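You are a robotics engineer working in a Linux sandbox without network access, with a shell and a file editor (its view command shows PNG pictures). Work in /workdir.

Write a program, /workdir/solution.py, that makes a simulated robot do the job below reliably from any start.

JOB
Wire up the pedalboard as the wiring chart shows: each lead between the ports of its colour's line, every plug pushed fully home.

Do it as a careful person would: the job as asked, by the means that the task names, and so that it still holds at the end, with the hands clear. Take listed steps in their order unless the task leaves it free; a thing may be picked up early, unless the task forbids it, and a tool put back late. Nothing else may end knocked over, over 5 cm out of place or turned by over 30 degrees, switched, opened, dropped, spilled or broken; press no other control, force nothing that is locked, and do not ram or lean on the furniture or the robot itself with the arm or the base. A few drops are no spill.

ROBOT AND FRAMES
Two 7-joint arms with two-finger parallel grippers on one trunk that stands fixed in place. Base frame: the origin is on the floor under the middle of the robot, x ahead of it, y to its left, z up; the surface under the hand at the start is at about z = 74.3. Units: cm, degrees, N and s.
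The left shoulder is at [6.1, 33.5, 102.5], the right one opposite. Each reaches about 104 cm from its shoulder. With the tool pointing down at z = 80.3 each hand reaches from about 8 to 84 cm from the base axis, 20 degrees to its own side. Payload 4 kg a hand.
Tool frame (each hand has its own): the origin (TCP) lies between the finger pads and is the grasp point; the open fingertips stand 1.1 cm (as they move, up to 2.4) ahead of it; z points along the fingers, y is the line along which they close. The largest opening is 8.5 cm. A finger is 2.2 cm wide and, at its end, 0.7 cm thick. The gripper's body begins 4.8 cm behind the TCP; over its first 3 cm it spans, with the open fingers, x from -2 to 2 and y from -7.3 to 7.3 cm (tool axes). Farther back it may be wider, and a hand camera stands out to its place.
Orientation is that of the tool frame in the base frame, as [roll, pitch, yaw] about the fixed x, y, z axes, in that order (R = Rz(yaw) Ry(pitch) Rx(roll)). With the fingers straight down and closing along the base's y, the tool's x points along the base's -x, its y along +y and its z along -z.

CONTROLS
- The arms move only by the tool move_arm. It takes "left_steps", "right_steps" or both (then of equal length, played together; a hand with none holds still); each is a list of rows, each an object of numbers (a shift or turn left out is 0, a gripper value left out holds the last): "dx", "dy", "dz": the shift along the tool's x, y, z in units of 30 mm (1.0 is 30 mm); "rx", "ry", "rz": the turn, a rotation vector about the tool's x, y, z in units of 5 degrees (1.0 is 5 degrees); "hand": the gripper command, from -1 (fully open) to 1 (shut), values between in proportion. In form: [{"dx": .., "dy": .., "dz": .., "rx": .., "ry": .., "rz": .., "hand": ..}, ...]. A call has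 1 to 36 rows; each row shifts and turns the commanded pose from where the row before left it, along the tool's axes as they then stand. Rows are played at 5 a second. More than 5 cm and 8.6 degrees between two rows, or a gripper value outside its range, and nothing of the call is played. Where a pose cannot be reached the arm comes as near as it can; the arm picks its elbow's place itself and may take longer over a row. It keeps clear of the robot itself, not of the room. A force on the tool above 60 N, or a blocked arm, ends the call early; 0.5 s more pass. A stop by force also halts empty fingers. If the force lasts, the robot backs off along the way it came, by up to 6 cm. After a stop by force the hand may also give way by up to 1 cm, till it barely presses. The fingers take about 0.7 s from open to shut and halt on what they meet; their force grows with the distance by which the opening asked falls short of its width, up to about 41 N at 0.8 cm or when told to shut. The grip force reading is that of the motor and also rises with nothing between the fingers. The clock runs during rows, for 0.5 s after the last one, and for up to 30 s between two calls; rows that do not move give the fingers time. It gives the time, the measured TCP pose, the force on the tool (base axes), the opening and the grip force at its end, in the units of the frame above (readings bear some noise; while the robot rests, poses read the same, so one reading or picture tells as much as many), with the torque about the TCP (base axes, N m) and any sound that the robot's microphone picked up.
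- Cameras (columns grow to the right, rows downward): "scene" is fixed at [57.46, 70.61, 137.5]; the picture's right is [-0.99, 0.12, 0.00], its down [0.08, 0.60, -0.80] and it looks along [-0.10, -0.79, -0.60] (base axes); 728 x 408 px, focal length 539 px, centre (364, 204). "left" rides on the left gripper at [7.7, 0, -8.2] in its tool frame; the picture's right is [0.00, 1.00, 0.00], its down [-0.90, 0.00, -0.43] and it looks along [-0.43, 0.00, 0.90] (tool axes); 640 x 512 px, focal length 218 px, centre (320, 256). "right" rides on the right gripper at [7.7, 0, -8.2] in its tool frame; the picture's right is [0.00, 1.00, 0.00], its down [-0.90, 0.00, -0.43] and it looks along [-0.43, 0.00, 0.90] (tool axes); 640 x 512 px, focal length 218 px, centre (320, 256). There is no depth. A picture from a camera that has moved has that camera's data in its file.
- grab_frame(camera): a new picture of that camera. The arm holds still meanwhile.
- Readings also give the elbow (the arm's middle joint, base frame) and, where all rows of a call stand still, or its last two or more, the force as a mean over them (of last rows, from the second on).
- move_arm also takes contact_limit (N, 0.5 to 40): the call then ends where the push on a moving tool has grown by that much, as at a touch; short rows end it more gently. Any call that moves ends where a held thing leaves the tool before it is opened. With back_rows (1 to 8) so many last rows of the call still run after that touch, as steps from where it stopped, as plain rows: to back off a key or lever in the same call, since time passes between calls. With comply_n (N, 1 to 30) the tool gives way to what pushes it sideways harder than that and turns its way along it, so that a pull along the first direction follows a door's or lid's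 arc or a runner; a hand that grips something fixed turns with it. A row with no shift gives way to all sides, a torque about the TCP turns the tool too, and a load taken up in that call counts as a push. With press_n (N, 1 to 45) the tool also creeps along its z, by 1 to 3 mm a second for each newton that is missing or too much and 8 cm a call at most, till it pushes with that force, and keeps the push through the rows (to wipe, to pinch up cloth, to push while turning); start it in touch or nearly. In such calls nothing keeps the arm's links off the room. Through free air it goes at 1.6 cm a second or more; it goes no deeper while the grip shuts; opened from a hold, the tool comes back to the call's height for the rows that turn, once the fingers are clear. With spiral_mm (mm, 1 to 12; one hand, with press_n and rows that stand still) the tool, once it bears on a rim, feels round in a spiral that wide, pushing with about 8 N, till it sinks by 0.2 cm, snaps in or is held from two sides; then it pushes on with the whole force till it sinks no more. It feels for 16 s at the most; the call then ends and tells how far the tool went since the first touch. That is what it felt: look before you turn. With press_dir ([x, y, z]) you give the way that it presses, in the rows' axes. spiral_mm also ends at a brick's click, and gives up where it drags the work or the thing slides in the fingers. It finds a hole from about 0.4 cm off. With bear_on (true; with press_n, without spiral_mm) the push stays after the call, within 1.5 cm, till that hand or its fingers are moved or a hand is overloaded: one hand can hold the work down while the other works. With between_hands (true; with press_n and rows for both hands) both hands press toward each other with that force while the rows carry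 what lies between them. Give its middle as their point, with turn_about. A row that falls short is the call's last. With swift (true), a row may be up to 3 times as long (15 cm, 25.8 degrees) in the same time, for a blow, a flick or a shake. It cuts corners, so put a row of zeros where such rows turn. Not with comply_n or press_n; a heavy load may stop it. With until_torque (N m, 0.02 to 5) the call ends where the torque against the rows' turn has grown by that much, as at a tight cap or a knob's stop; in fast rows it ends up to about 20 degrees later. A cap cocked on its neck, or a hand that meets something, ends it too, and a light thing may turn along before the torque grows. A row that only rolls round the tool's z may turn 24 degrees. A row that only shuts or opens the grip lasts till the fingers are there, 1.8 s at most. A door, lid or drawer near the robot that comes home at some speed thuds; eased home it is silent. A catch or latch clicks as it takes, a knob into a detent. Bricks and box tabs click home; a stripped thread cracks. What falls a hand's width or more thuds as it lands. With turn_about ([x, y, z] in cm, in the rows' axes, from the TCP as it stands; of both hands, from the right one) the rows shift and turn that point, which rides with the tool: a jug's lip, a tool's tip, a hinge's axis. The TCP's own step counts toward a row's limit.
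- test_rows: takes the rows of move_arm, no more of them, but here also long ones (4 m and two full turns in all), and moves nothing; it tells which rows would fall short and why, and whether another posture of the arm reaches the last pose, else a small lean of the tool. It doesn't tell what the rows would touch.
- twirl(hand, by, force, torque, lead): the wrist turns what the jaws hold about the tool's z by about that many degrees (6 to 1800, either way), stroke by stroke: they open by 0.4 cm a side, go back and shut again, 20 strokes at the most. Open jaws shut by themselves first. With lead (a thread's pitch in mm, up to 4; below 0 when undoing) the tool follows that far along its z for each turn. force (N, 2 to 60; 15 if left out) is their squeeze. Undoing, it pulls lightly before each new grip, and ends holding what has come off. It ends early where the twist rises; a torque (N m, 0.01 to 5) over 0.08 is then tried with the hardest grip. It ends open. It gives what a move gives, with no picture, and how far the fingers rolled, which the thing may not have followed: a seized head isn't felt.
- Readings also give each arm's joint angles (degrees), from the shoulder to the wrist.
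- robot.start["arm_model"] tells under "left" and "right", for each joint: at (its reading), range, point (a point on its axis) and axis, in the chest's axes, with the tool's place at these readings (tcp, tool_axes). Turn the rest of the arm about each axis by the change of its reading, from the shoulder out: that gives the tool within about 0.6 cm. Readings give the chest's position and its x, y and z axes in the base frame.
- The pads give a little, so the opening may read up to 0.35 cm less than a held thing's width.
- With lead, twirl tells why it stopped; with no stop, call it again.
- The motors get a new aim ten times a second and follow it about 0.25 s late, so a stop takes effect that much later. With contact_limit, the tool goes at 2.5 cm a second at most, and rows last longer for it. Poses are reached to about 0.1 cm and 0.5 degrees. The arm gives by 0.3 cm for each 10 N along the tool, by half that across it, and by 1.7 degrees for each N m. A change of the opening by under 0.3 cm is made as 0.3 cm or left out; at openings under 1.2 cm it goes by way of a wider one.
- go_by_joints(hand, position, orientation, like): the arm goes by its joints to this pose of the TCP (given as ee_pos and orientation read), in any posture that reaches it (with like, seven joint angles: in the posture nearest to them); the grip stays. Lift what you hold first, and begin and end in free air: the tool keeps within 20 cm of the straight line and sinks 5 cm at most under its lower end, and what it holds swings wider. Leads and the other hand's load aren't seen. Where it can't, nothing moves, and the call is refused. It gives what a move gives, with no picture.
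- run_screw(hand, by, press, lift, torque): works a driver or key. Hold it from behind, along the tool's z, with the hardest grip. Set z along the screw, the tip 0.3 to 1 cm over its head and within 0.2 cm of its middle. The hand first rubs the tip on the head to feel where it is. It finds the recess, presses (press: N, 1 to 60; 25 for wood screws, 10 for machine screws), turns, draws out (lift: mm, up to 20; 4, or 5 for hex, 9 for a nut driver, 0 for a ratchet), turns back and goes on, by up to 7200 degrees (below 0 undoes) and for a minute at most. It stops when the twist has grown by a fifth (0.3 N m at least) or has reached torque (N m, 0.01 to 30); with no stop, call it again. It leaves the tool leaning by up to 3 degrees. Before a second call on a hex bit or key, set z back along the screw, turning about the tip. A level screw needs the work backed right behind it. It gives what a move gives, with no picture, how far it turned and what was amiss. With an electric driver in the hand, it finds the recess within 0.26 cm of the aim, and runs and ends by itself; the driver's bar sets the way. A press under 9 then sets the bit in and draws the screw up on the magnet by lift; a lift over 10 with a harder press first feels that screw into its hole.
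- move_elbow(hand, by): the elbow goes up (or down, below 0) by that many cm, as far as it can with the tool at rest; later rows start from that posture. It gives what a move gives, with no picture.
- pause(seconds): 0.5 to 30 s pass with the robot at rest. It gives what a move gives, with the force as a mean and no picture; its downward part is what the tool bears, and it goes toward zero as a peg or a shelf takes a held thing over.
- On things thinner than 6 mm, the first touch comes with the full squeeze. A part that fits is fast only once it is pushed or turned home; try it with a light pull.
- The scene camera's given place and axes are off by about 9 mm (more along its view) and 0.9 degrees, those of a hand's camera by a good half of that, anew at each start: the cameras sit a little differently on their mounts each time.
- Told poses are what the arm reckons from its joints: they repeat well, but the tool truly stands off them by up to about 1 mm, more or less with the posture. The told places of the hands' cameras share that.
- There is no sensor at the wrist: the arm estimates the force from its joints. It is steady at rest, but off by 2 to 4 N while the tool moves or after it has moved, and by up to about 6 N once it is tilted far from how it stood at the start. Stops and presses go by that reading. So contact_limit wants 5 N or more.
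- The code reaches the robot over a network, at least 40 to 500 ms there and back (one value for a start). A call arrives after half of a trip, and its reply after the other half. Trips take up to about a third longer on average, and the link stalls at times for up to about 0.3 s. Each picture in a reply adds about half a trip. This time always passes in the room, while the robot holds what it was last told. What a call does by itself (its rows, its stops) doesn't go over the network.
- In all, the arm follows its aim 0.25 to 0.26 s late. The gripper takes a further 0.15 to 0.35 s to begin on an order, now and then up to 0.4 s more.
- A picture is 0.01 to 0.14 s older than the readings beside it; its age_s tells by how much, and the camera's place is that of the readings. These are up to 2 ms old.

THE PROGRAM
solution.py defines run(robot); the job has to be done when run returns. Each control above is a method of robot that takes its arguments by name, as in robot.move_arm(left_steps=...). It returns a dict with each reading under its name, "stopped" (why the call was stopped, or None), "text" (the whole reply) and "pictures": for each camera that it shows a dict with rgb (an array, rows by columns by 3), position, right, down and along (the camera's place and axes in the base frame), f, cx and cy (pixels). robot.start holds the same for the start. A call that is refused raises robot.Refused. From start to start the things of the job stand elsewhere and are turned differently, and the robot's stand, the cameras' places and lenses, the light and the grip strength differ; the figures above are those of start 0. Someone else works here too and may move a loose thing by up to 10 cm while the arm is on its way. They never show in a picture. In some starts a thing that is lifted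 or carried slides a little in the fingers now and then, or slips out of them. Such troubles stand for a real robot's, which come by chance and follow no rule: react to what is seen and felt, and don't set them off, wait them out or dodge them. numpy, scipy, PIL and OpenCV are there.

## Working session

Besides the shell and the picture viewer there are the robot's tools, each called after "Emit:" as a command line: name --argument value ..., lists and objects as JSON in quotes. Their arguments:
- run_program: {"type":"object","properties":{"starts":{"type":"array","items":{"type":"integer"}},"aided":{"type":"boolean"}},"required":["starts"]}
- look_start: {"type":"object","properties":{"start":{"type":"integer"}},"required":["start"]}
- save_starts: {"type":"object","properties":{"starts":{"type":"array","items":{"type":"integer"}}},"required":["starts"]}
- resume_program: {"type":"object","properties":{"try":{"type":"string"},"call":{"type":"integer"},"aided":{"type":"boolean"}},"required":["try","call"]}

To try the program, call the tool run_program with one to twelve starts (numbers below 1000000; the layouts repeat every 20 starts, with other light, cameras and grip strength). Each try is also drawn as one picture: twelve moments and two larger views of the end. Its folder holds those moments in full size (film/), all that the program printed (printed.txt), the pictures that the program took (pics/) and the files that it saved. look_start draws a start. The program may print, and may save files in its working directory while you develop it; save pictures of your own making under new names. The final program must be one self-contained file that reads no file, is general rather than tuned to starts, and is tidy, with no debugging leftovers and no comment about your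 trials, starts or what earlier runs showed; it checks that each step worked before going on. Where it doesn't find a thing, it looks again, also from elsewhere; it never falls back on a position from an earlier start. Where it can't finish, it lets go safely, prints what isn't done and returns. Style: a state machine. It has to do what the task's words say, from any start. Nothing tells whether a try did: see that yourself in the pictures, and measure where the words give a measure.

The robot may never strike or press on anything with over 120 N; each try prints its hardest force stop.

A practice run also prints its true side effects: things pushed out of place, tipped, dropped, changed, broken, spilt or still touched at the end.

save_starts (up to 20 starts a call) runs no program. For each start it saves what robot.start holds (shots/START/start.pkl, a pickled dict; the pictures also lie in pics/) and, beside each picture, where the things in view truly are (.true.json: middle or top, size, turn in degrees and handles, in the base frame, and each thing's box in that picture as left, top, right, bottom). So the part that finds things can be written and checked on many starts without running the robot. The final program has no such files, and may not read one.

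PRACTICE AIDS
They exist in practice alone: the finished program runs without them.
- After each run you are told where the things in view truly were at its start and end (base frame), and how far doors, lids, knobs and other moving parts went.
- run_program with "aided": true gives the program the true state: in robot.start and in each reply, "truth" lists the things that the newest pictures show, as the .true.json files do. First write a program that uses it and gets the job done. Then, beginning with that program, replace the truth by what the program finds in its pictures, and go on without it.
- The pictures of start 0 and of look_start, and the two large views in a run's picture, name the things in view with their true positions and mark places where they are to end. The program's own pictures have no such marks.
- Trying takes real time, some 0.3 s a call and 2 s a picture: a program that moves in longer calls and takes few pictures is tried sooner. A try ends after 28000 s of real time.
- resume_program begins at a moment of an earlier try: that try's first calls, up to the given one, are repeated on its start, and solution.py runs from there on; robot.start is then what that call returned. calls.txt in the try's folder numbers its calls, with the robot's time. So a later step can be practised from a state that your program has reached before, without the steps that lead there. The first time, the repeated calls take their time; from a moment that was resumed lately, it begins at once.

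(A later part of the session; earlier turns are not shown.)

```bash
cd /workdir && cat src/50_plan.py src/55_planner.py
```

```text
# ---------------------------------------------------------------- room for the hand

FINGERTIP = 2.39        # ahead of the TCP while the fingers are nearly shut

# What stands on the pedalboard, in its frame: x from, x to, y from, y to, top.
SOLIDS = [(-1.2, 11.0, -31.0, 26.4, -1.9), (0.0, 10.0, -12.8, 24.0, 2.4), (1.9, 10.0, -12.8, 12.9, 4.0),
          (0.0, 10.0, -28.6, -15.2, 7.5), (2.0, 10.0, -28.6, -15.2, 9.8)]


def hand_outline(gap):
    """Points on the outside of the gripper and its camera, in the tool frame."""
    half = gap / 2.0
    heights = np.arange(0.0, 12.1, 0.35)
    widths = np.interp(heights, [0.0, 0.7, 3.8, 4.6, 9.2, 12.0],
                       [half + 0.7, half + 1.3, half + 1.3, half + 3.1, 6.25 + 0.19 * gap, 4.0])
    depths = np.interp(heights, [0.0, 5.0, 7.2], [1.1, 1.2, 2.0])
    points = [(x * depth, y * width, height) for height, width, depth in zip(heights, widths, depths)
              for x in (-1, 1) for y in (-1, -0.5, 0, 0.5, 1)]
    points += [(x, y, 10.8) for x in (-5.5, -3.5, 6.5, 8.5, 10.0) for y in (-2.0, 2.0)]
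    return np.array(points) * [1.0, 1.0, -1.0] + [0.0, 0.0, FINGERTIP]


def clearance(pose, gap, board, seated=()):
    """The distance between the hand and the pedalboard with the plugs that sit in it."""
    boxes = np.array(SOLIDS + [(-5.0, 0.0, PORTS[port] - 0.7, PORTS[port] + 0.7, 0.7) for port in seated])
    x, y, z = board.to_board(pose.to_base(hand_outline(gap))).T[:, :, None]
    outside = np.stack([np.maximum(boxes[:, 0] - x, x - boxes[:, 1]),
                        np.maximum(boxes[:, 2] - y, y - boxes[:, 3]), z - boxes[:, 4]])
    return (np.linalg.norm(np.maximum(outside, 0.0), axis=0) + np.minimum(outside.max(axis=0), 0.0)).min()


def occupied(views, points, colours):
    """Which of a grid of points lie on a lead in every view that shows them."""
    shown = [view.shows(points) for view in views]
    taken = np.zeros(points.shape[:-1], bool)
    for colour in colours:
        hits = [(view.sample(points, view.cords(colour)) > 0.45) | ~seen for view, seen in zip(views, shown)]
        taken |= np.all(hits, axis=0)
    return taken & np.any(shown, axis=0)


def crowding(views, pose, gap, bottom, colour, radius):
    """The area (cm2) of other cords where the fingers come down round a thing of this colour and radius."""
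    cell = 0.1
    sideways = np.arange(-gap / 2.0 - 0.8, gap / 2.0 + 0.81, cell)
    floor = grid(pose.at_height(bottom).pos, direction(pose.heading), direction(pose.heading + 90.0),
                 np.arange(-1.2, 1.21, cell), sideways)
    taken = np.zeros(floor.shape[:2], bool)
    for height in (0.25, 0.7, 1.3, 2.0, 3.0, 4.0)[:6 if len(views) > 1 else 1]:
        taken |= occupied(views, floor + height * UP, [other for other in COLOURS if other != colour])
        if height < 1.0:
            taken |= occupied(views, floor + height * UP, [colour]) & (np.abs(sideways) > radius + 0.6)
    return taken.sum() * cell ** 2


@dataclass(frozen=True)
class Grasp:
    """A way to take a plug or a piece of cord: the hand, its pose at the bottom, its opening."""
    arm: Arm
    plug: Plug
    pose: Pose
    gap: float

    def held(self, pose=None):
        """The plug in the tool frame, once the fingers have shut at the pose."""
        pose = pose or self.pose
        forward = -np.sign(self.plug.axis @ pose.axes[:, 0])
        return replace(self.plug, front=pose.to_tool(self.plug.front) * [1.0, 0.0, 1.0],
                       axis=np.array([-forward, 0.0, 0.0]))


def grasp_from_above(arm, plug, floor, gap, turn, roll):
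    """`turn` is 0 with the camera over the cord and 180 with it over the pin."""
    kind = plug.kind
    point = plug.grip * [1.0, 1.0, 0.0] + (floor + kind.radius) * UP
    axis = unit(plug.axis * [1.0, 1.0, 0.0])
    pose = Pose(point, arm.unwrap(heading_of(axis) + turn), 0.0, roll)
    past = (kind.radius - (gap / 2.0 + 0.7) * abs(np.sin(np.radians(roll)))) / np.cos(np.radians(roll))
    level = replace(plug, front=point + kind.hold * axis, axis=axis)
    return Grasp(arm, level, pose.shifted((past - FINGERTIP) * pose.axes[:, 2]), gap)


def holding_pose(held, front, axis, roll=0.0):
    """The tool pose that puts the held plug's front and axis there."""
    axes = Pose(front, heading_of(axis) + (0.0 if held.axis[0] < 0 else 180.0), 0.0, roll).axes
    axes = Rotation.align_vectors([axis], [axes @ held.axis])[0].as_matrix() @ axes
    return Pose.of(front - axes @ held.front, axes)


def plugging_roll(arm, held, board, port, seated):
    """The least roll with which this hand can push the held plug into the port, or None."""
    for roll in (0.0, 8.0, -8.0, 15.0, -15.0, 22.0, -22.0):
        pose = holding_pose(held, board.port(port), board.axes[:, 0], roll)
        if arm.slack(pose) > 1.0 and clearance(pose, 2.0 * held.kind.radius + 0.7, board, seated) > 0.2:
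            return roll
    return None


# Parts of the table, in the pedalboard's frame: x from, x to, y from, y to.
TABLE_AREA = (-34.5, -1.2, -50.0, 28.2)
WORK_AREA = (-29.0, -7.5, -33.0, 24.0)      # where plugs are laid down
LOOP_DEPTH = 19.0       # how far a lead that is plugged in at both ends stands out from the devices


def inside(area, points):
    """How far inside the area the points of the pedalboard's frame lie; below 0 they are outside."""
    x, y = points[..., 0], points[..., 1]
    return np.minimum.reduce([x - area[0], area[1] - x, y - area[2], area[3] - y])


class Room:
    """How much room to spare a plug of one colour would have at each place of the table."""
    CELL = 0.25

    def __init__(self, views, board, colour, loops):
        """`loops` are the pairs of ports of the leads that are or will be in the way."""
        self.board = board
        self.corner = np.array([-45.0, -50.0])
        local = flat_grid([*self.corner, -PORT_HEIGHT], np.arange(0.0, 50.0, self.CELL), np.arange(0.0, 95.0, self.CELL))
        x, y = local[..., 0], local[..., 1]
        others = [other for other in COLOURS if other != colour]
        taken = np.any([occupied(views, board.to_base(local) + height * UP, others)
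                        for height in (0.25, 0.7, 1.3, 2.0, 3.0)], axis=0)
        near, far, right, left = WORK_AREA
        taken &= (x > near - 3.0) & (x < -2.0) & (y > right - 1.5) & (y < left + 3.0)
        for ports in loops:
            taken |= (x > 2.0 - LOOP_DEPTH) & (y < PORTS[ports[0]]) & (y > PORTS[ports[1]])
        self.spare = np.minimum(ndimage.distance_transform_edt(~taken) * self.CELL - 2.2, inside(WORK_AREA, local))

    def at(self, points):
        cells = (self.board.to_board(points)[..., :2] - self.corner) / self.CELL
        return ndimage.map_coordinates(self.spare, np.moveaxis(cells, -1, 0), order=1, mode="nearest")

    def spots(self, spacing=1.5):
        near, far, right, left = WORK_AREA
        local = flat_grid(-PORT_HEIGHT * UP, np.arange(near, far, spacing), np.arange(right, left, spacing))
        return self.board.to_base(local.reshape(-1, 3))


def dragged(plug, piece, behind, shifts):
    """Where the plug's grip ends up if its cord is taken `behind` cm from it and shifted, and whether
    that can be told: a short, stiff length of cord steers the plug, a long one only pulls it."""
    start = plug.grip
    span = np.linalg.norm((start - piece.front)[:2])
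    along = shifts @ piece.axis
    sideways = shifts - np.outer(along, piece.axis)
    size = np.linalg.norm(sideways, axis=1)
    lag = np.minimum(size, min((behind + 2.0) ** 3 / 250.0, 0.7 * (behind + 2.0)))
    steered = start + shifts - sideways * (lag / np.maximum(size, 0.01))[:, None]
    steered -= np.outer(0.6 * lag ** 2 / (behind + 2.0), piece.axis)
    to_plug = (start - piece.front - shifts) * [1.0, 1.0, 0.0]
    distance = np.linalg.norm(to_plug, axis=1)
    pulled = start - np.maximum(distance - span, 0.0)[:, None] * (plug.axis + to_plug / distance[:, None]) / 2.0
    if behind < 9.0:
        return steered, along < 10.0 - behind
    return pulled, distance > span


def shoved(plug, length, start, ends):
    """Where the plug's grip ends up if a point `length` cm along its cord goes from `start` to one of `ends`."""
    to_ends = (ends - plug.tail) * [1.0, 1.0, 0.0]
    spans = np.linalg.norm(to_ends, axis=1)
    pushed = 0.8 * np.maximum(np.linalg.norm(start - plug.tail) - spans, 0.0)
    pulled = np.maximum(spans - length, 0.0) / np.maximum(spans, 0.01)
    return plug.grip + np.outer(pushed, plug.axis) + pulled[:, None] * to_ends


def distance_to_lines(point, starts, ends):
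    spans = (ends - starts)[..., :2]
    offsets = (point - starts)[..., :2]
    shares = np.clip((offsets * spans).sum(axis=-1) / np.maximum((spans ** 2).sum(axis=-1), 0.01), 0.0, 1.0)
    return np.linalg.norm(offsets - shares[..., None] * spans, axis=-1)


# ---------------------------------------------------------------- what is known, and what to do next

TRUSTED = 0.62          # least score of a plug that is really there


@dataclass(frozen=True)
class Plan:
    """Take something and either plug it into `port` or lay it down at `target`."""
    action: str
    grasp: Grasp
    port: str = None
    target: Pose = None


class Scene:
    """What is known of the pedalboard and the leads."""

    def __init__(self, board, wiring):
        self.board = board
        self.wiring = dict(sorted(wiring.items(), key=lambda lead: PORTS[lead[1][0]]))    # from right to left
        self.seated = set()             # the ports that have their plug
        self.views, self.loose = [], []

    def kind(self, colour):
        return BARREL if any(port.endswith("DC") for port in self.wiring[colour]) else JACK

    def free_ports(self, colour):
        return [port for port in self.wiring[colour] if port not in self.seated]

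    def plug_in(self, port):
        """The plug that belongs in the port, as it lies when it is home."""
        colour = next(colour for colour, ports in self.wiring.items() if port in ports)
        return Plug(colour, self.kind(colour), self.board.port(port), self.board.axes[:, 0])

    def seated_plugs(self, colour):
        return [self.plug_in(port) for port in self.wiring[colour] if port in self.seated]

    def loose_plugs(self, colour, but=None):
        return [plug for plug in self.loose if plug.colour == colour and plug is not but]

    def missing(self, colour):
        return len(self.free_ports(colour)) - len(self.loose_plugs(colour))

    def find(self, views, colour, middle, size):
        """The loose plugs of a colour in a rectangle of the table, best first."""
        def is_seated(plug):
            return any(np.linalg.norm(view.project(plug.middle) - view.project(other.middle)) < 0.05 * view.f
                       for view in views for other in self.seated_plugs(colour))

        return [plug for plug in find_plugs(views, colour, self.kind(colour), self.board.table, middle, size)
                if plug.score > TRUSTED and self.board.to_board(plug.middle)[0] < 0.0 and not is_seated(plug)]

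    def add_plugs(self, views):
        for colour in filter(self.missing, self.wiring):
            for plug in self.find(views, colour, self.board.to_base([-18.0, -6.0, 0.0]), (21.0, 44.0)):
                if self.missing(colour) and all(np.linalg.norm(plug.middle - other.middle) > 1.5
                                                for other in self.loose_plugs(colour)):
                    self.loose.append(plug)

    def course(self, plug):
        """The way that the plug's cord takes over the table, in steps of 1 cm."""
        view = min(self.views, key=lambda view: np.linalg.norm(view.eye - plug.tail) + 50.0 * ~view.shows(plug.tail))
        back, tail = view.on_plane(view.project([plug.middle, plug.tail]), (self.board.table + plug.kind.cord) * UP, UP)
        return trace_cord(view, plug.colour, tail, heading_of(tail - back), plug.kind.length + 3.0)

    def add_stand_ins(self):
        """A plug that cannot be seen is taken to be where the cord from its partner is lost from sight."""
        for colour in filter(self.missing, self.wiring):
            for partner in (self.loose_plugs(colour) + self.seated_plugs(colour))[:1]:
                course = self.course(partner)
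                course = course[inside(TABLE_AREA, self.board.to_board(course)) > 0.0]
                if len(course) > 8:
                    axis = unit(course[-1] - course[-4])
                    self.loose.append(Plug(colour, partner.kind, course[-1] + (partner.kind.body + BOOT) * axis, axis))

    def lift(self, plug):
        """How much higher the plug is than if it lay on the table."""
        return plug.grip[2] - plug.kind.radius - self.board.table

    def lies_flat(self, plug):
        return abs(self.lift(plug)) < 0.4 and inside(TABLE_AREA, self.board.to_board(plug.front)) > 0.0

    def port_for(self, plug):
        """The left plug of a lead belongs in its left port."""
        ports = self.free_ports(plug.colour)
        marks = [other.middle for other in self.loose_plugs(plug.colour, but=plug)] or list(map(self.board.port, ports))
        return ports[0] if (plug.middle - np.mean(marks, axis=0)) @ self.board.axes[:, 1] > 0 else ports[-1]

    def leash(self, colour, points):
        """The distances from the boot of the lead's plug that is already home; 0 if there is none."""
        return sum((np.linalg.norm(points - plug.tail, axis=-1) for plug in self.seated_plugs(colour)[:1]),
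                   np.zeros(len(points)))

    def room_for(self, colour):
        """The leads that go in before this one will take up room, too."""
        earlier = list(self.wiring)[:list(self.wiring).index(colour)]
        loops = [ports for other, ports in self.wiring.items() if other in earlier or not self.free_ports(other)]
        return Room(self.views, self.board, colour, loops)


class Planner:
    """Chooses the next move: plug a plug in, relay it to a better place, or tug it free by its cord."""

    def __init__(self, scene, arms):
        self.scene, self.board, self.arms = scene, scene.board, arms
        self.busy = None                # the arm that is at work
        self.misses = []                # the plans that went wrong
        self.patience = 1.0             # grows when nothing can be planned, and lets the fingers come nearer to cords

    def next_plan(self, busy):
        """Leads go in from right to left and right plug first, so that no loop comes to lie on a loose plug.
        Before that, plugs that lie too near the devices are drawn away from them."""
        scene, self.busy = self.scene, busy
        wishes = []
        for plug in scene.loose:
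            rank = 10.0 * list(scene.wiring).index(plug.colour)
            rank += 7.0 * (scene.port_for(plug) != scene.free_ports(plug.colour)[-1])
            wishes.append((rank + (5.0 if self.grasps(plug) or not scene.lies_flat(plug) else -50.0), self.tug, plug))
            if plug.score > TRUSTED:
                wishes += [(rank, self.plug_in, plug), (rank + 3.0, self.relay, plug)]
        plans = (make(plug) for _, make, plug in sorted(wishes, key=lambda wish: wish[0]))
        return next(filter(None, plans), None)

    def try_harder(self):
        self.misses.clear()
        self.patience *= 2.0

    def hopeless(self, action, plug):
        return sum(plan.action == action and np.linalg.norm((plan.grasp.plug.grip - plug.grip)[:2]) < 1.5
                   for plan in self.misses) > 1

    def grasps(self, plug, views=None, arms=None, crowd=0.1):
        """The ways to take a plug or a piece of cord for which there is room."""
        lift, width = self.scene.lift(plug), 2.0 * plug.kind.radius
        floor = self.board.table + (lift if lift > 1.0 else 0.0)
        for gap in (width + 1.1, max(width + 0.6, 1.25)):
            for rolls in ((0.0,), (4.0, -4.0), (8.0, -8.0))[:3 if gap < 1.3 else 1]:
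                options = [grasp_from_above(arm, plug, floor, gap, turn, roll)
                           for arm in arms or self.arms for turn in (0.0, 180.0) for roll in rolls]
                options = [grasp for grasp in options if lift > -0.6 and grasp.arm.slack(grasp.pose) > 0.7
                           and clearance(grasp.pose, gap, self.board, self.scene.seated) > 0.25]
                if options and (not views or crowd * self.patience > crowding(
                        views, options[0].pose, gap, max(floor - 0.7, self.board.table), plug.colour, width / 2.0)):
                    return options
        return []

    def effort(self, grasp, port):
        """How awkward it is to bring the plug to its port in this grasp; infinite if it cannot be done."""
        held = grasp.held()
        roll = plugging_roll(grasp.arm, held, self.board, port, self.scene.seated)
        end = holding_pose(held, self.board.port(port), self.board.axes[:, 0])
        swing = abs(grasp.arm.unwrap(end.heading) - grasp.pose.heading)
        if roll is None or swing > 215.0:
            return np.inf
        return abs(roll) / 10.0 + swing / 90.0 + 1.5 * (held.axis[0] > 0) + 0.3 * (grasp.arm is not self.busy)

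    def upset(self, plug, behind, start, ends):
        """The harm done at the lead's other end if its cord goes from `start`, `behind` cm from the plug, to `ends`."""
        harm = np.zeros(len(ends))
        for partner in self.scene.loose_plugs(plug.colour, but=plug):
            places = shoved(partner, plug.kind.length - behind, start, ends)
            before, after = (np.minimum(inside(WORK_AREA, self.board.to_board(p)), 0.0) for p in (partner.grip, places))
            harm += 0.05 * np.linalg.norm(places - partner.grip, axis=1) + np.maximum(before - after, 0.0)
        return harm + np.where(self.scene.leash(plug.colour, ends) > plug.kind.length - behind - 3.0, np.inf, 0.0)

    def plug_in(self, plug):
        if self.hopeless("plug", plug) or not self.scene.lies_flat(plug):
            return None
        port = self.scene.port_for(plug)
        options = [(self.effort(grasp, port), grasp) for grasp in self.grasps(plug, self.scene.views, crowd=0.5)]
        effort, grasp = min(options, key=lambda option: option[0], default=(np.inf, None))
        return Plan("plug", grasp, port=port) if np.isfinite(effort) else None

    def relay(self, plug):
        """Lay the plug where the other hand, or another grip, can go on with it."""
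        if self.hopeless("relay", plug):
            return None
        room, port = self.scene.room_for(plug.colour), self.scene.port_for(plug)
        spots = room.spots()
        distances = np.linalg.norm(spots - plug.grip, axis=1)
        costs = 0.1 * distances - np.minimum(room.at(spots), 1.5) + self.upset(plug, 0.0, plug.tail, spots)
        costs[(room.at(spots) < 0.0) | (distances < 2.5)] = np.inf
        grasps = sorted(self.grasps(plug, self.scene.views, crowd=0.5), key=lambda grasp: grasp.held().axis[0])
        for spot in spots[np.argsort(costs)[:min(np.isfinite(costs).sum(), 100)]]:
            for turn, grasp in product((0.0, 30.0, -30.0, 60.0, -60.0, 90.0, -90.0), grasps):
                axis = direction(heading_of(plug.axis) + turn)
                laid = replace(plug, front=spot + plug.kind.hold * axis + plug.kind.radius * UP, axis=axis)
                target = Pose(spot + FINGERTIP * UP, grasp.pose.heading + turn)
                if abs(grasp.arm.unwrap(target.heading) - target.heading) < 1.0 and grasp.arm.slack(target) > 1.0 \
                        and room.at(np.array([laid.point(-plug.kind.pin), laid.tail])).min() > -1.5 \
                        and any(np.isfinite(self.effort(other, port)) for other in self.grasps(laid)):
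                    return Plan("relay", grasp, target=target)
        return None

    def tug_costs(self, plug, course, behind, shifts, room):
        """How bad each shift of the cord is, if it is taken at this point of its course."""
        scene, start = self.scene, course[behind]
        targets, lengths = start + shifts, np.linalg.norm(shifts, axis=1)
        ends, sure = dragged(plug, cord_piece(plug, course, behind), behind, shifts)
        costs = 0.1 * behind + 0.1 * lengths + self.upset(plug, behind, start, targets)
        costs -= np.minimum(room.at(ends), 1.2) + 0.3 * np.minimum(room.at(targets), 0.0)
        for other in scene.loose:
            if other.colour != plug.colour:
                passing = np.minimum(distance_to_lines(other.grip, targets, ends),
                                     distance_to_lines(other.grip, targets, course[:behind + 12][-1]))
                costs += 0.7 * np.maximum(3.0 - passing, 0.0)
        for port in scene.seated:
            for out in (6.0, 9.0, 12.0):
                strand = self.board.port(port) - out * self.board.axes[:, 0]
                costs += 0.5 * (distance_to_lines(strand, start, targets) < 2.0)
        allowed = sure & (lengths > 2.0) & (inside(WORK_AREA, self.board.to_board(targets)) > -3.0)
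        return np.where(allowed, costs, np.inf)

    def tug(self, plug):
        """Take the cord near a plug that the fingers cannot get at, and draw the plug to a free spot."""
        room, course = self.scene.room_for(plug.colour), self.scene.course(plug)
        shifts = flat_grid(np.zeros(3), *[np.arange(-24.0, 24.1, 1.0)] * 2).reshape(-1, 3)
        best = (np.inf, None)
        for behind in range(3, len(course) - 4):
            piece, costs = cord_piece(plug, course, behind), self.tug_costs(plug, course, behind, shifts, room)
            if costs.min() >= best[0] or self.hopeless("tug", piece):
                continue
            for grasp in self.grasps(piece, self.scene.views, crowd=0.2):
                extra = 0.15 * abs(grasp.pose.roll) + 0.3 * (grasp.held().axis[0] > 0) + 0.2 * (grasp.arm is not self.busy)
                for k in np.argsort(costs)[:30]:
                    target = grasp.pose.shifted(shifts[k])
                    if costs[k] + extra < best[0] and grasp.arm.slack(target) > 1.0 \
                            and clearance(target, 2.4, self.board, self.scene.seated) > 0.3:
                        best = (costs[k] + extra, Plan("tug", grasp, target=target))
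        return best[1]
```

```bash
cd /workdir && cat src/60_job.py
```

```text
# ---------------------------------------------------------------- the state machine

GUARD = 9.0             # N; a tug at which a move stops
HOME = 0.25             # a plug that stands out farther than this is not home
MOST_MOVES, MOST_SETBACKS, MOST_PRESSES = 70, 40, 3


class Job:
    """Each state is a method that does one step, checks it and returns the next state."""

    def __init__(self, robot):
        self.refusal = robot.Refused
        self.arms = [Arm(robot, name) for name in SIDE]
        self.arm = self.arms[0]         # the arm that is at work; the other one is parked
        self.board = self.scene = self.planner = None
        self.plan = None
        self.held = None                # the plug in the fingers, in the tool frame
        self.first_sight = None         # how it lay in them when they had shut
        self.trail = []                 # the way along which it has been carried
        self.port = self.roll = None    # where it is going, and the hand's roll there
        self.proud = {}                 # port -> how far its plug stands out
        self.presses = Counter()
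        self.moves = self.setbacks = 0

    def run(self):
        state = self.prepare
        while state:
            try:
                state = self.enter(state)
            except (Trouble, self.refusal) as trouble:
                print(f"{state.__name__}: {trouble}")
                self.setbacks += 1
                state = self.recover if self.setbacks < MOST_SETBACKS + 3 else None

    def enter(self, state):
        return state()

    # ------------------------------------------------------------ moving about

    def board_pose(self, x, y, z, heading=0.0, lean=0.0, roll=0.0):
        return Pose(self.board.to_base([x, y, z]), self.board.yaw + heading, lean, roll)

    def raised(self, pose, margin):
        """The pose, lifted till it is clear of the pedalboard and not too near the shoulder."""
        seated = self.scene.seated if self.scene else ()
        for _ in range(25):
            if clearance(pose, max(self.arm.gap, 2.4), self.board, seated) > margin and not self.arm.cramped(pose):
                break
            pose = pose.shifted(UP)
        return pose

    def within_reach(self, pose):
        """The pose, moved toward the arm's shoulder as far as needed."""
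        for _ in range(40):
            if self.arm.slack(pose) > 1.0 or self.arm.cramped(pose):
                break
            pose = pose.shifted([-0.3, np.sign(self.arm.shoulder[1] - pose.pos[1]), 0.0])
        return pose

    def route(self, *goals, margin):
        """A path through the goals that rises over whatever is in the way."""
        path = self.arm.path(goals, 4.0)[1:]
        lifts = [self.raised(pose, margin).pos[2] - pose.pos[2] for pose in path]
        return [pose.shifted(lift * UP) for pose, lift in zip(path, ndimage.maximum_filter1d(lifts, 3))] + path[-1:]

    def travel(self, pose, gap):
        """Take the empty hand to a pose, passing over the leads."""
        ends = [end.at_height(max(end.pos[2], self.board.table + 9.0)) for end in (self.arm.aim, pose)]
        self.arm.go(*self.route(*ends, margin=2.5), pose, gap=gap)

    def look_from(self, *poses, gap=2.4):
        """Pictures from the poses or from as near to them as the arm gets, the nearer end first."""
        if np.linalg.norm(poses[-1].pos - self.arm.aim.pos) < np.linalg.norm(poses[0].pos - self.arm.aim.pos):
            poses = poses[::-1]
        views = []
        for pose in poses:
            self.travel(self.raised(self.within_reach(self.raised(pose, 2.5)), 2.5), gap)
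            views.append(self.arm.look())
        return views

    def look_down(self, *places):
        """Pictures of the table, each balanced by the table's own colour."""
        views = self.look_from(*[self.board_pose(*place, heading=5.0 * self.arm.side) for place in places])
        greys = [table_grey(view, self.board) for view in views]
        self.arm.grey = np.mean(greys, axis=0)
        return [view.balance(grey) for view, grey in zip(views, greys)]

    def take_turn(self, arm):
        if self.arm is not arm or arm.twisted:
            self.arm.park()
        self.arm = arm

    # ------------------------------------------------------------ getting to know the scene

    def prepare(self):
        for arm in self.arms[::-1]:
            arm.park()
        return self.find_board

    def find_board(self):
        places = [(44.0, 8.0, 0.0), (40.0, 25.0, 10.0), (40.0, -5.0, -15.0), (32.0, 10.0, 0.0)]
        self.take_turn(self.arms[0])
        for x, y, heading in np.roll(places, -self.setbacks, axis=0):
            self.arm.go(Pose(np.array([x, y, SURFACE + 34.0]), heading, 20.0), gap=FULL_GAP)
            score, self.board = rough_board(self.arm.look())
            if score > 0.5:
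                return self.calibrate
        raise Trouble("the pedalboard is not in sight")

    def calibrate(self):
        """Look at the ports from several sides; that fixes the board's place and the cameras' mounts."""
        sightings = []
        for arm in self.arms:
            self.take_turn(arm)
            side = arm.side
            arm.go(self.board_pose(-12.0, 8.0 * side, 20.0, lean=20.0), gap=FULL_GAP)
            for x, y, z, heading, lean, roll in ((-10, 4, 12, 5, 20, 0), (-7, 4, 7, 45, 0, 0), (-7, 6, 7, -15, 5, 0),
                                                 (-8, 8, 6, 5, 10, -20), (-8, 16, 6, 15, 10, 0)):
                arm.go(self.within_reach(self.board_pose(x, y * side, z, heading * side, lean, roll * side)))
                view = arm.look()
                sightings.append((arm.name, view, match_ports(view, self.board, 2.5)))
            arm.grey = table_grey(view, self.board)
            if sum(bool(ports) for hand, _, ports in sightings if hand == arm.name) < 3:
                raise Trouble(f"the {arm.name} camera does not find the ports")
        self.board, mounts, error = fit_board(self.board, [sighting for sighting in sightings if sighting[2]])
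        if error > 0.5:
            raise Trouble("the views of the ports do not agree")
        for arm in self.arms:
            arm.mount = mounts[arm.name]
        return self.read_chart

    def read_chart(self):
        for x, y, z, lean in ((10, -4, 30, 45), (8, -4, 38, 35), (10, -14, 32, 40), (10, 6, 32, 40), (0, -4, 34, 45)):
            self.arm.go(self.within_reach(self.board_pose(x, y, z, lean=lean)))
            wiring = read_wiring(self.arm.look(), self.board)
            if wiring:
                self.scene = Scene(self.board, wiring)
                self.planner = Planner(self.scene, self.arms)
                return self.survey
        raise Trouble("the chart cannot be read")

    def survey(self):
        """Find the plugs that still lie on the table."""
        scene = self.scene
        if not any(map(scene.free_ports, scene.wiring)):
            return self.inspect
        self.take_turn(self.arm)
        scene.views, scene.loose = self.look_down((-6, 6, 20), (-13, -12, 20)), []
        scene.add_plugs(scene.views)
        for y in (20, -24):
            if any(map(scene.missing, scene.wiring)):
                scene.add_plugs(self.look_down((-6, y, 16), (-14, y, 16)))
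        scene.add_stand_ins()
        return self.choose

    def choose(self):
        self.moves += 1
        if self.moves > MOST_MOVES:
            return self.finish
        self.plan = self.planner.next_plan(self.arm)
        if not self.plan:
            self.planner.try_harder()
            raise Trouble("no plug can be taken")
        self.take_turn(self.plan.grasp.arm)
        return self.aim

    # ------------------------------------------------------------ taking hold

    def aim(self):
        """Look at the place from close by; the lead may have been moved."""
        old, pose = self.plan.grasp.plug, replace(self.plan.grasp.pose, roll=0.0)
        ahead, left = direction(pose.heading), direction(pose.heading + 90.0)
        views = self.look_from(*[pose.shifted(4.5 * ahead + side * left + 7.0 * UP) for side in (-3.0, 3.0)])
        if self.plan.action == "tug":
            found = [piece for piece in [fit_cord(views, old)] if piece.score > 0.5]
        else:
            found = self.scene.find(views, old.colour, old.middle, (5.0, 5.0))
        if not found:
            raise Trouble(f"the {old.colour} lead is not where it was")
        plug = min(found, key=lambda plug: np.linalg.norm(plug.middle - old.middle))
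        self.seen = plug
        grasps = [grasp for grasp in self.planner.grasps(plug, views, [self.arm])
                  if abs(grasp.pose.heading - pose.heading) < 60.0]
        if not grasps or self.plan.action == "plug" and not self.scene.lies_flat(plug):
            raise Trouble(f"the {old.colour} lead cannot be taken as it lies")
        self.plan = replace(self.plan, grasp=grasps[0])
        return self.pick

    def sight_held(self):
        """How far the held plug seems shifted along its axis, judged by its rear and by its front."""
        pose, held = self.arm.pose, self.held
        view = self.arm.look(gain=2.0 if held.colour == "white" else 1.0)      # it is dim between the fingers
        shifts, marks = slide_marks(view, replace(held, front=pose.to_base(held.front), axis=pose.axes @ held.axis), 1.5, 1.5)
        rear = marks[:, 2:4].mean(axis=1)
        if rear.max() < 0.5:
            raise Trouble(f"the {held.colour} plug is not seen in the fingers")
        return shifts[[rear.argmax(), marks[:, 1].argmax()]]

    def pick(self):
        arm, grasp = self.arm, self.plan.grasp
        hover = grasp.pose.shifted(-7.0 * grasp.pose.axes[:, 2])
        arm.go(hover.at_height(max(arm.aim.pos[2], hover.pos[2])), hover, gap=grasp.gap)
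        early = arm.touch_down(grasp.pose)
        if early > 0.27:
            raise Trouble(f"the fingers met something {early:.2f} cm too high")
        arm.set_gap(0.0)
        off = abs(arm.gap - 2.0 * grasp.plug.kind.radius)
        if arm.gap < 0.12 or off > (0.25 if self.plan.action == "plug" else 0.6):
            raise Trouble(f"the fingers have shut to {arm.gap:.2f} cm")
        self.held, self.trail = grasp.held(arm.pose), [arm.pose]
        if self.plan.action != "plug":
            return self.lay_down
        self.first_sight = rear, front = self.sight_held()
        if abs(rear) > 0.35 or abs(front - rear) > 0.45:
            raise Trouble(f"the {self.held.colour} plug lies askew in the fingers")
        return self.carry

    def bring(self, *poses):
        """Move what is held, and stop if its cord pulls."""
        self.trail += poses
        self.arm.go(*poses, step=2.0, contact_limit=GUARD)

    def lay_down(self):
        arm, target = self.arm, self.plan.target
        lift = 1.8 if self.plan.action == "tug" else 6.0
        way = arm.aim.shifted(-lift * arm.aim.axes[:, 2]), target.shifted(lift * UP)
        self.bring(*(way if self.plan.action == "tug" else self.route(*way, margin=1.0)))
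        arm.touch_down(target)
        return self.release

    def release(self):
        self.arm.move(self.arm.pose)        # takes the load off
        self.arm.let_go()
        self.held = self.plan = None
        return self.press_home if self.proud else self.survey

    # ------------------------------------------------------------ plugging in

    def before_port(self, distance):
        """The pose with the held plug on the port's axis, its body this far from the device."""
        inward = self.board.axes[:, 0]
        return holding_pose(self.held, self.board.port(self.port) - distance * inward, inward, self.roll)

    def protrusion(self):
        """How far the held plug's body still is from the device."""
        return -self.board.to_board(self.arm.pose.to_base(self.held.front))[0]

    def carry(self):
        """Bring the plug before its port.  It goes round the loops of other leads, so as not to hook them."""
        arm, scene, colour = self.arm, self.scene, self.held.colour
        self.port = self.plan.port
        self.roll = plugging_roll(arm, self.held, self.board, self.port, scene.seated) or 0.0
        start, end = arm.aim, self.before_port(self.held.kind.pin + 1.5)
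        (x0, y0, _), (x1, y1, _) = self.board.to_board([start.pos, end.pos])
        passed = [PORTS[port] for port in scene.seated - set(scene.wiring[colour])
                  if min(y0, y1) < PORTS[port] < max(y0, y1)]
        corners = [(x0, y0, 1.5)]
        if passed:
            way, front = np.sign(y1 - y0), -LOOP_DEPTH - 6.0
            first, last = sorted([min(passed), max(passed)], key=lambda y: way * y)
            corners += [(min(x0, front + 7.0), y0 if way * (first - y0) < 5.0 else first - 5.0 * way, 1.5),
                        (front, first, 2.0), (front, last, 3.5)]
        points = self.board.to_base(corners + [(x1 - 4.0, y1, 5.5), (x1, y1, 5.0)])
        if scene.leash(colour, points[1:]).max() > self.held.kind.length - 3.0:
            points = points[[0, -2, -1]]
        done = np.cumsum([0.0, *np.linalg.norm(np.diff(points, axis=0), axis=1)])
        end = replace(end, heading=arm.unwrap(end.heading))
        poses = [replace(start.toward(end, min(share, 1.0)), pos=point) for share, point in zip(done / done[-2], points)]
        self.bring(poses[0])
        self.bring(*self.route(*poses[1:], margin=0.3), end)
        return self.line_up

    def line_up(self):
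        """Make sure that the plug still lies in the fingers as it did."""
        rear, front = self.sight_held() - self.first_sight
        if abs(rear) > 0.25 or abs(front) > 0.45:
            raise Trouble(f"the {self.held.colour} plug has slid in the fingers")
        self.arm.go(self.before_port(self.held.kind.pin + 0.5))
        self.trail.append(self.arm.aim)
        return self.insert

    def push(self, force):
        """Push along the port's axis; tells whether the plug snapped home.
        The arm gives under the load, so the aim goes deeper and leans against it."""
        goal = self.before_port(-1.8)
        goal = replace(goal, lean=goal.lean - 2.0 * np.sign(self.held.axis[0]))
        self.arm.move(self.before_port(min(self.protrusion(), 1.0) - 0.2), goal, step=0.15, contact_limit=force)
        return bool(self.arm.heard)

    def feel_for_port(self):
        """Press lightly and circle; tells whether the plug snapped home."""
        arm = self.arm
        arm.move(arm.pose)
        arm.play([{}] * 3, press_n=15.0, spiral_mm=4.0, press_dir=(self.board.axes[:, 0] @ arm.pose.axes).tolist())
        arm.aim = arm.pose
        return bool(arm.heard)

    def insert(self):
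        arm, pin = self.arm, self.held.kind.pin
        arm.heard.clear()
        blocked = pin > 2.0 and arm.move(self.before_port(1.5), step=0.15, contact_limit=8.0) \
            and self.protrusion() > pin - 0.5
        if not (not blocked and self.push(24.0) or self.feel_for_port() or self.push(28.0)):
            protrusion = self.protrusion() - self.sight_held()[0] + self.first_sight[0]
            if protrusion > pin - 0.3:
                raise Trouble(f"the plug does not go into {self.port}")
            self.proud[self.port] = protrusion
        self.scene.seated.add(self.port)
        return self.release

    def press_home(self):
        """Take a plug that is in its port by the boot, and push against the back of its body."""
        self.port, protrusion = self.proud.popitem()
        self.presses[self.port] += 1
        plug, others = self.scene.plug_in(self.port), self.scene.seated - {self.port}
        for way, arm in product((-1.0, 1.0), sorted(self.arms, key=lambda arm: arm is not self.arm)):
            held = replace(plug, front=np.array([way * (plug.kind.body + 1.3), 0.0, FINGERTIP - plug.kind.radius]),
                           axis=np.array([way, 0.0, 0.0]))
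            self.roll = plugging_roll(arm, held, self.board, self.port, others)
            if self.roll is not None:
                break
        else:
            raise Trouble(f"neither hand reaches the plug in {self.port}")
        self.take_turn(arm)
        self.held, self.trail = held, []
        pose = self.before_port(max(protrusion, 0.0))
        self.travel(pose.shifted(-5.0 * pose.axes[:, 2]), gap=1.9)
        arm.go(pose, step=0.6, contact_limit=6.0)
        arm.set_gap(0.0)
        self.push(32.0)
        return self.release

    # ------------------------------------------------------------ checking and ending

    def inspect(self):
        """See which ports have their plug, and whether it is home."""
        scene, views = self.scene, []
        ports = [port for ports in scene.wiring.values() for port in ports]
        for x, ys in ((-2.0, (15.0, 1.0, -13.0)), (1.0, (20.0, 8.0, -6.0, -18.0))):
            views += self.look_from(*[self.board_pose(x, y, 11.0, lean=15.0) for y in ys])
            protrusions = {port: protrusion_in(views, scene.plug_in(port)) for port in ports}
            if all(protrusions[port] is not None and protrusions[port] < HOME for port in scene.seated):
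                break
        self.protrusions = protrusions
        scene.seated = {port for port in ports if protrusions[port] is not None}
        self.proud = {port: protrusions[port] for port in scene.seated if protrusions[port] > HOME}
        if self.proud and max(self.presses[port] for port in self.proud) < MOST_PRESSES:
            return self.press_home
        return self.finish if len(scene.seated) == len(ports) else self.survey

    def put_back(self):
        """Take what is held back along the way it came, and lower it to the table."""
        arm = self.arm
        nearest = int(np.argmin([np.linalg.norm(pose.pos - arm.pose.pos) for pose in self.trail]))
        if nearest == 0 or not arm.move(*self.trail[nearest:0:-1], step=2.0, contact_limit=GUARD):
            arm.touch_down(self.trail[0])
        elif clearance(arm.aim.at_height(self.trail[0].pos[2]), 2.4, self.board, self.scene.seated) > 0.0:
            arm.touch_down(arm.aim.at_height(self.trail[0].pos[2]))

    def recover(self):
        """Let go safely, then go on from what can be seen."""
        if self.held and self.trail and self.arm.gap > 0.12:
            self.put_back()
        if self.plan:
            self.planner.misses.append(self.plan)
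        self.held = self.plan = None
        self.arm.let_go()
        if self.setbacks >= MOST_SETBACKS:
            return self.finish
        return self.inspect if self.scene else self.find_board

    def finish(self):
        self.arm.park()
        if not self.scene:
            print("Not done: the pedalboard and its chart could not be made out, and no lead is plugged in.")
            return None
        for colour, ports in self.scene.wiring.items():
            for port in ports:
                if port not in self.scene.seated or port in self.proud:
                    print(f"Not done: the {colour} plug is not home in {port}.")
        return None


def run(robot):
    Job(robot).run()
```

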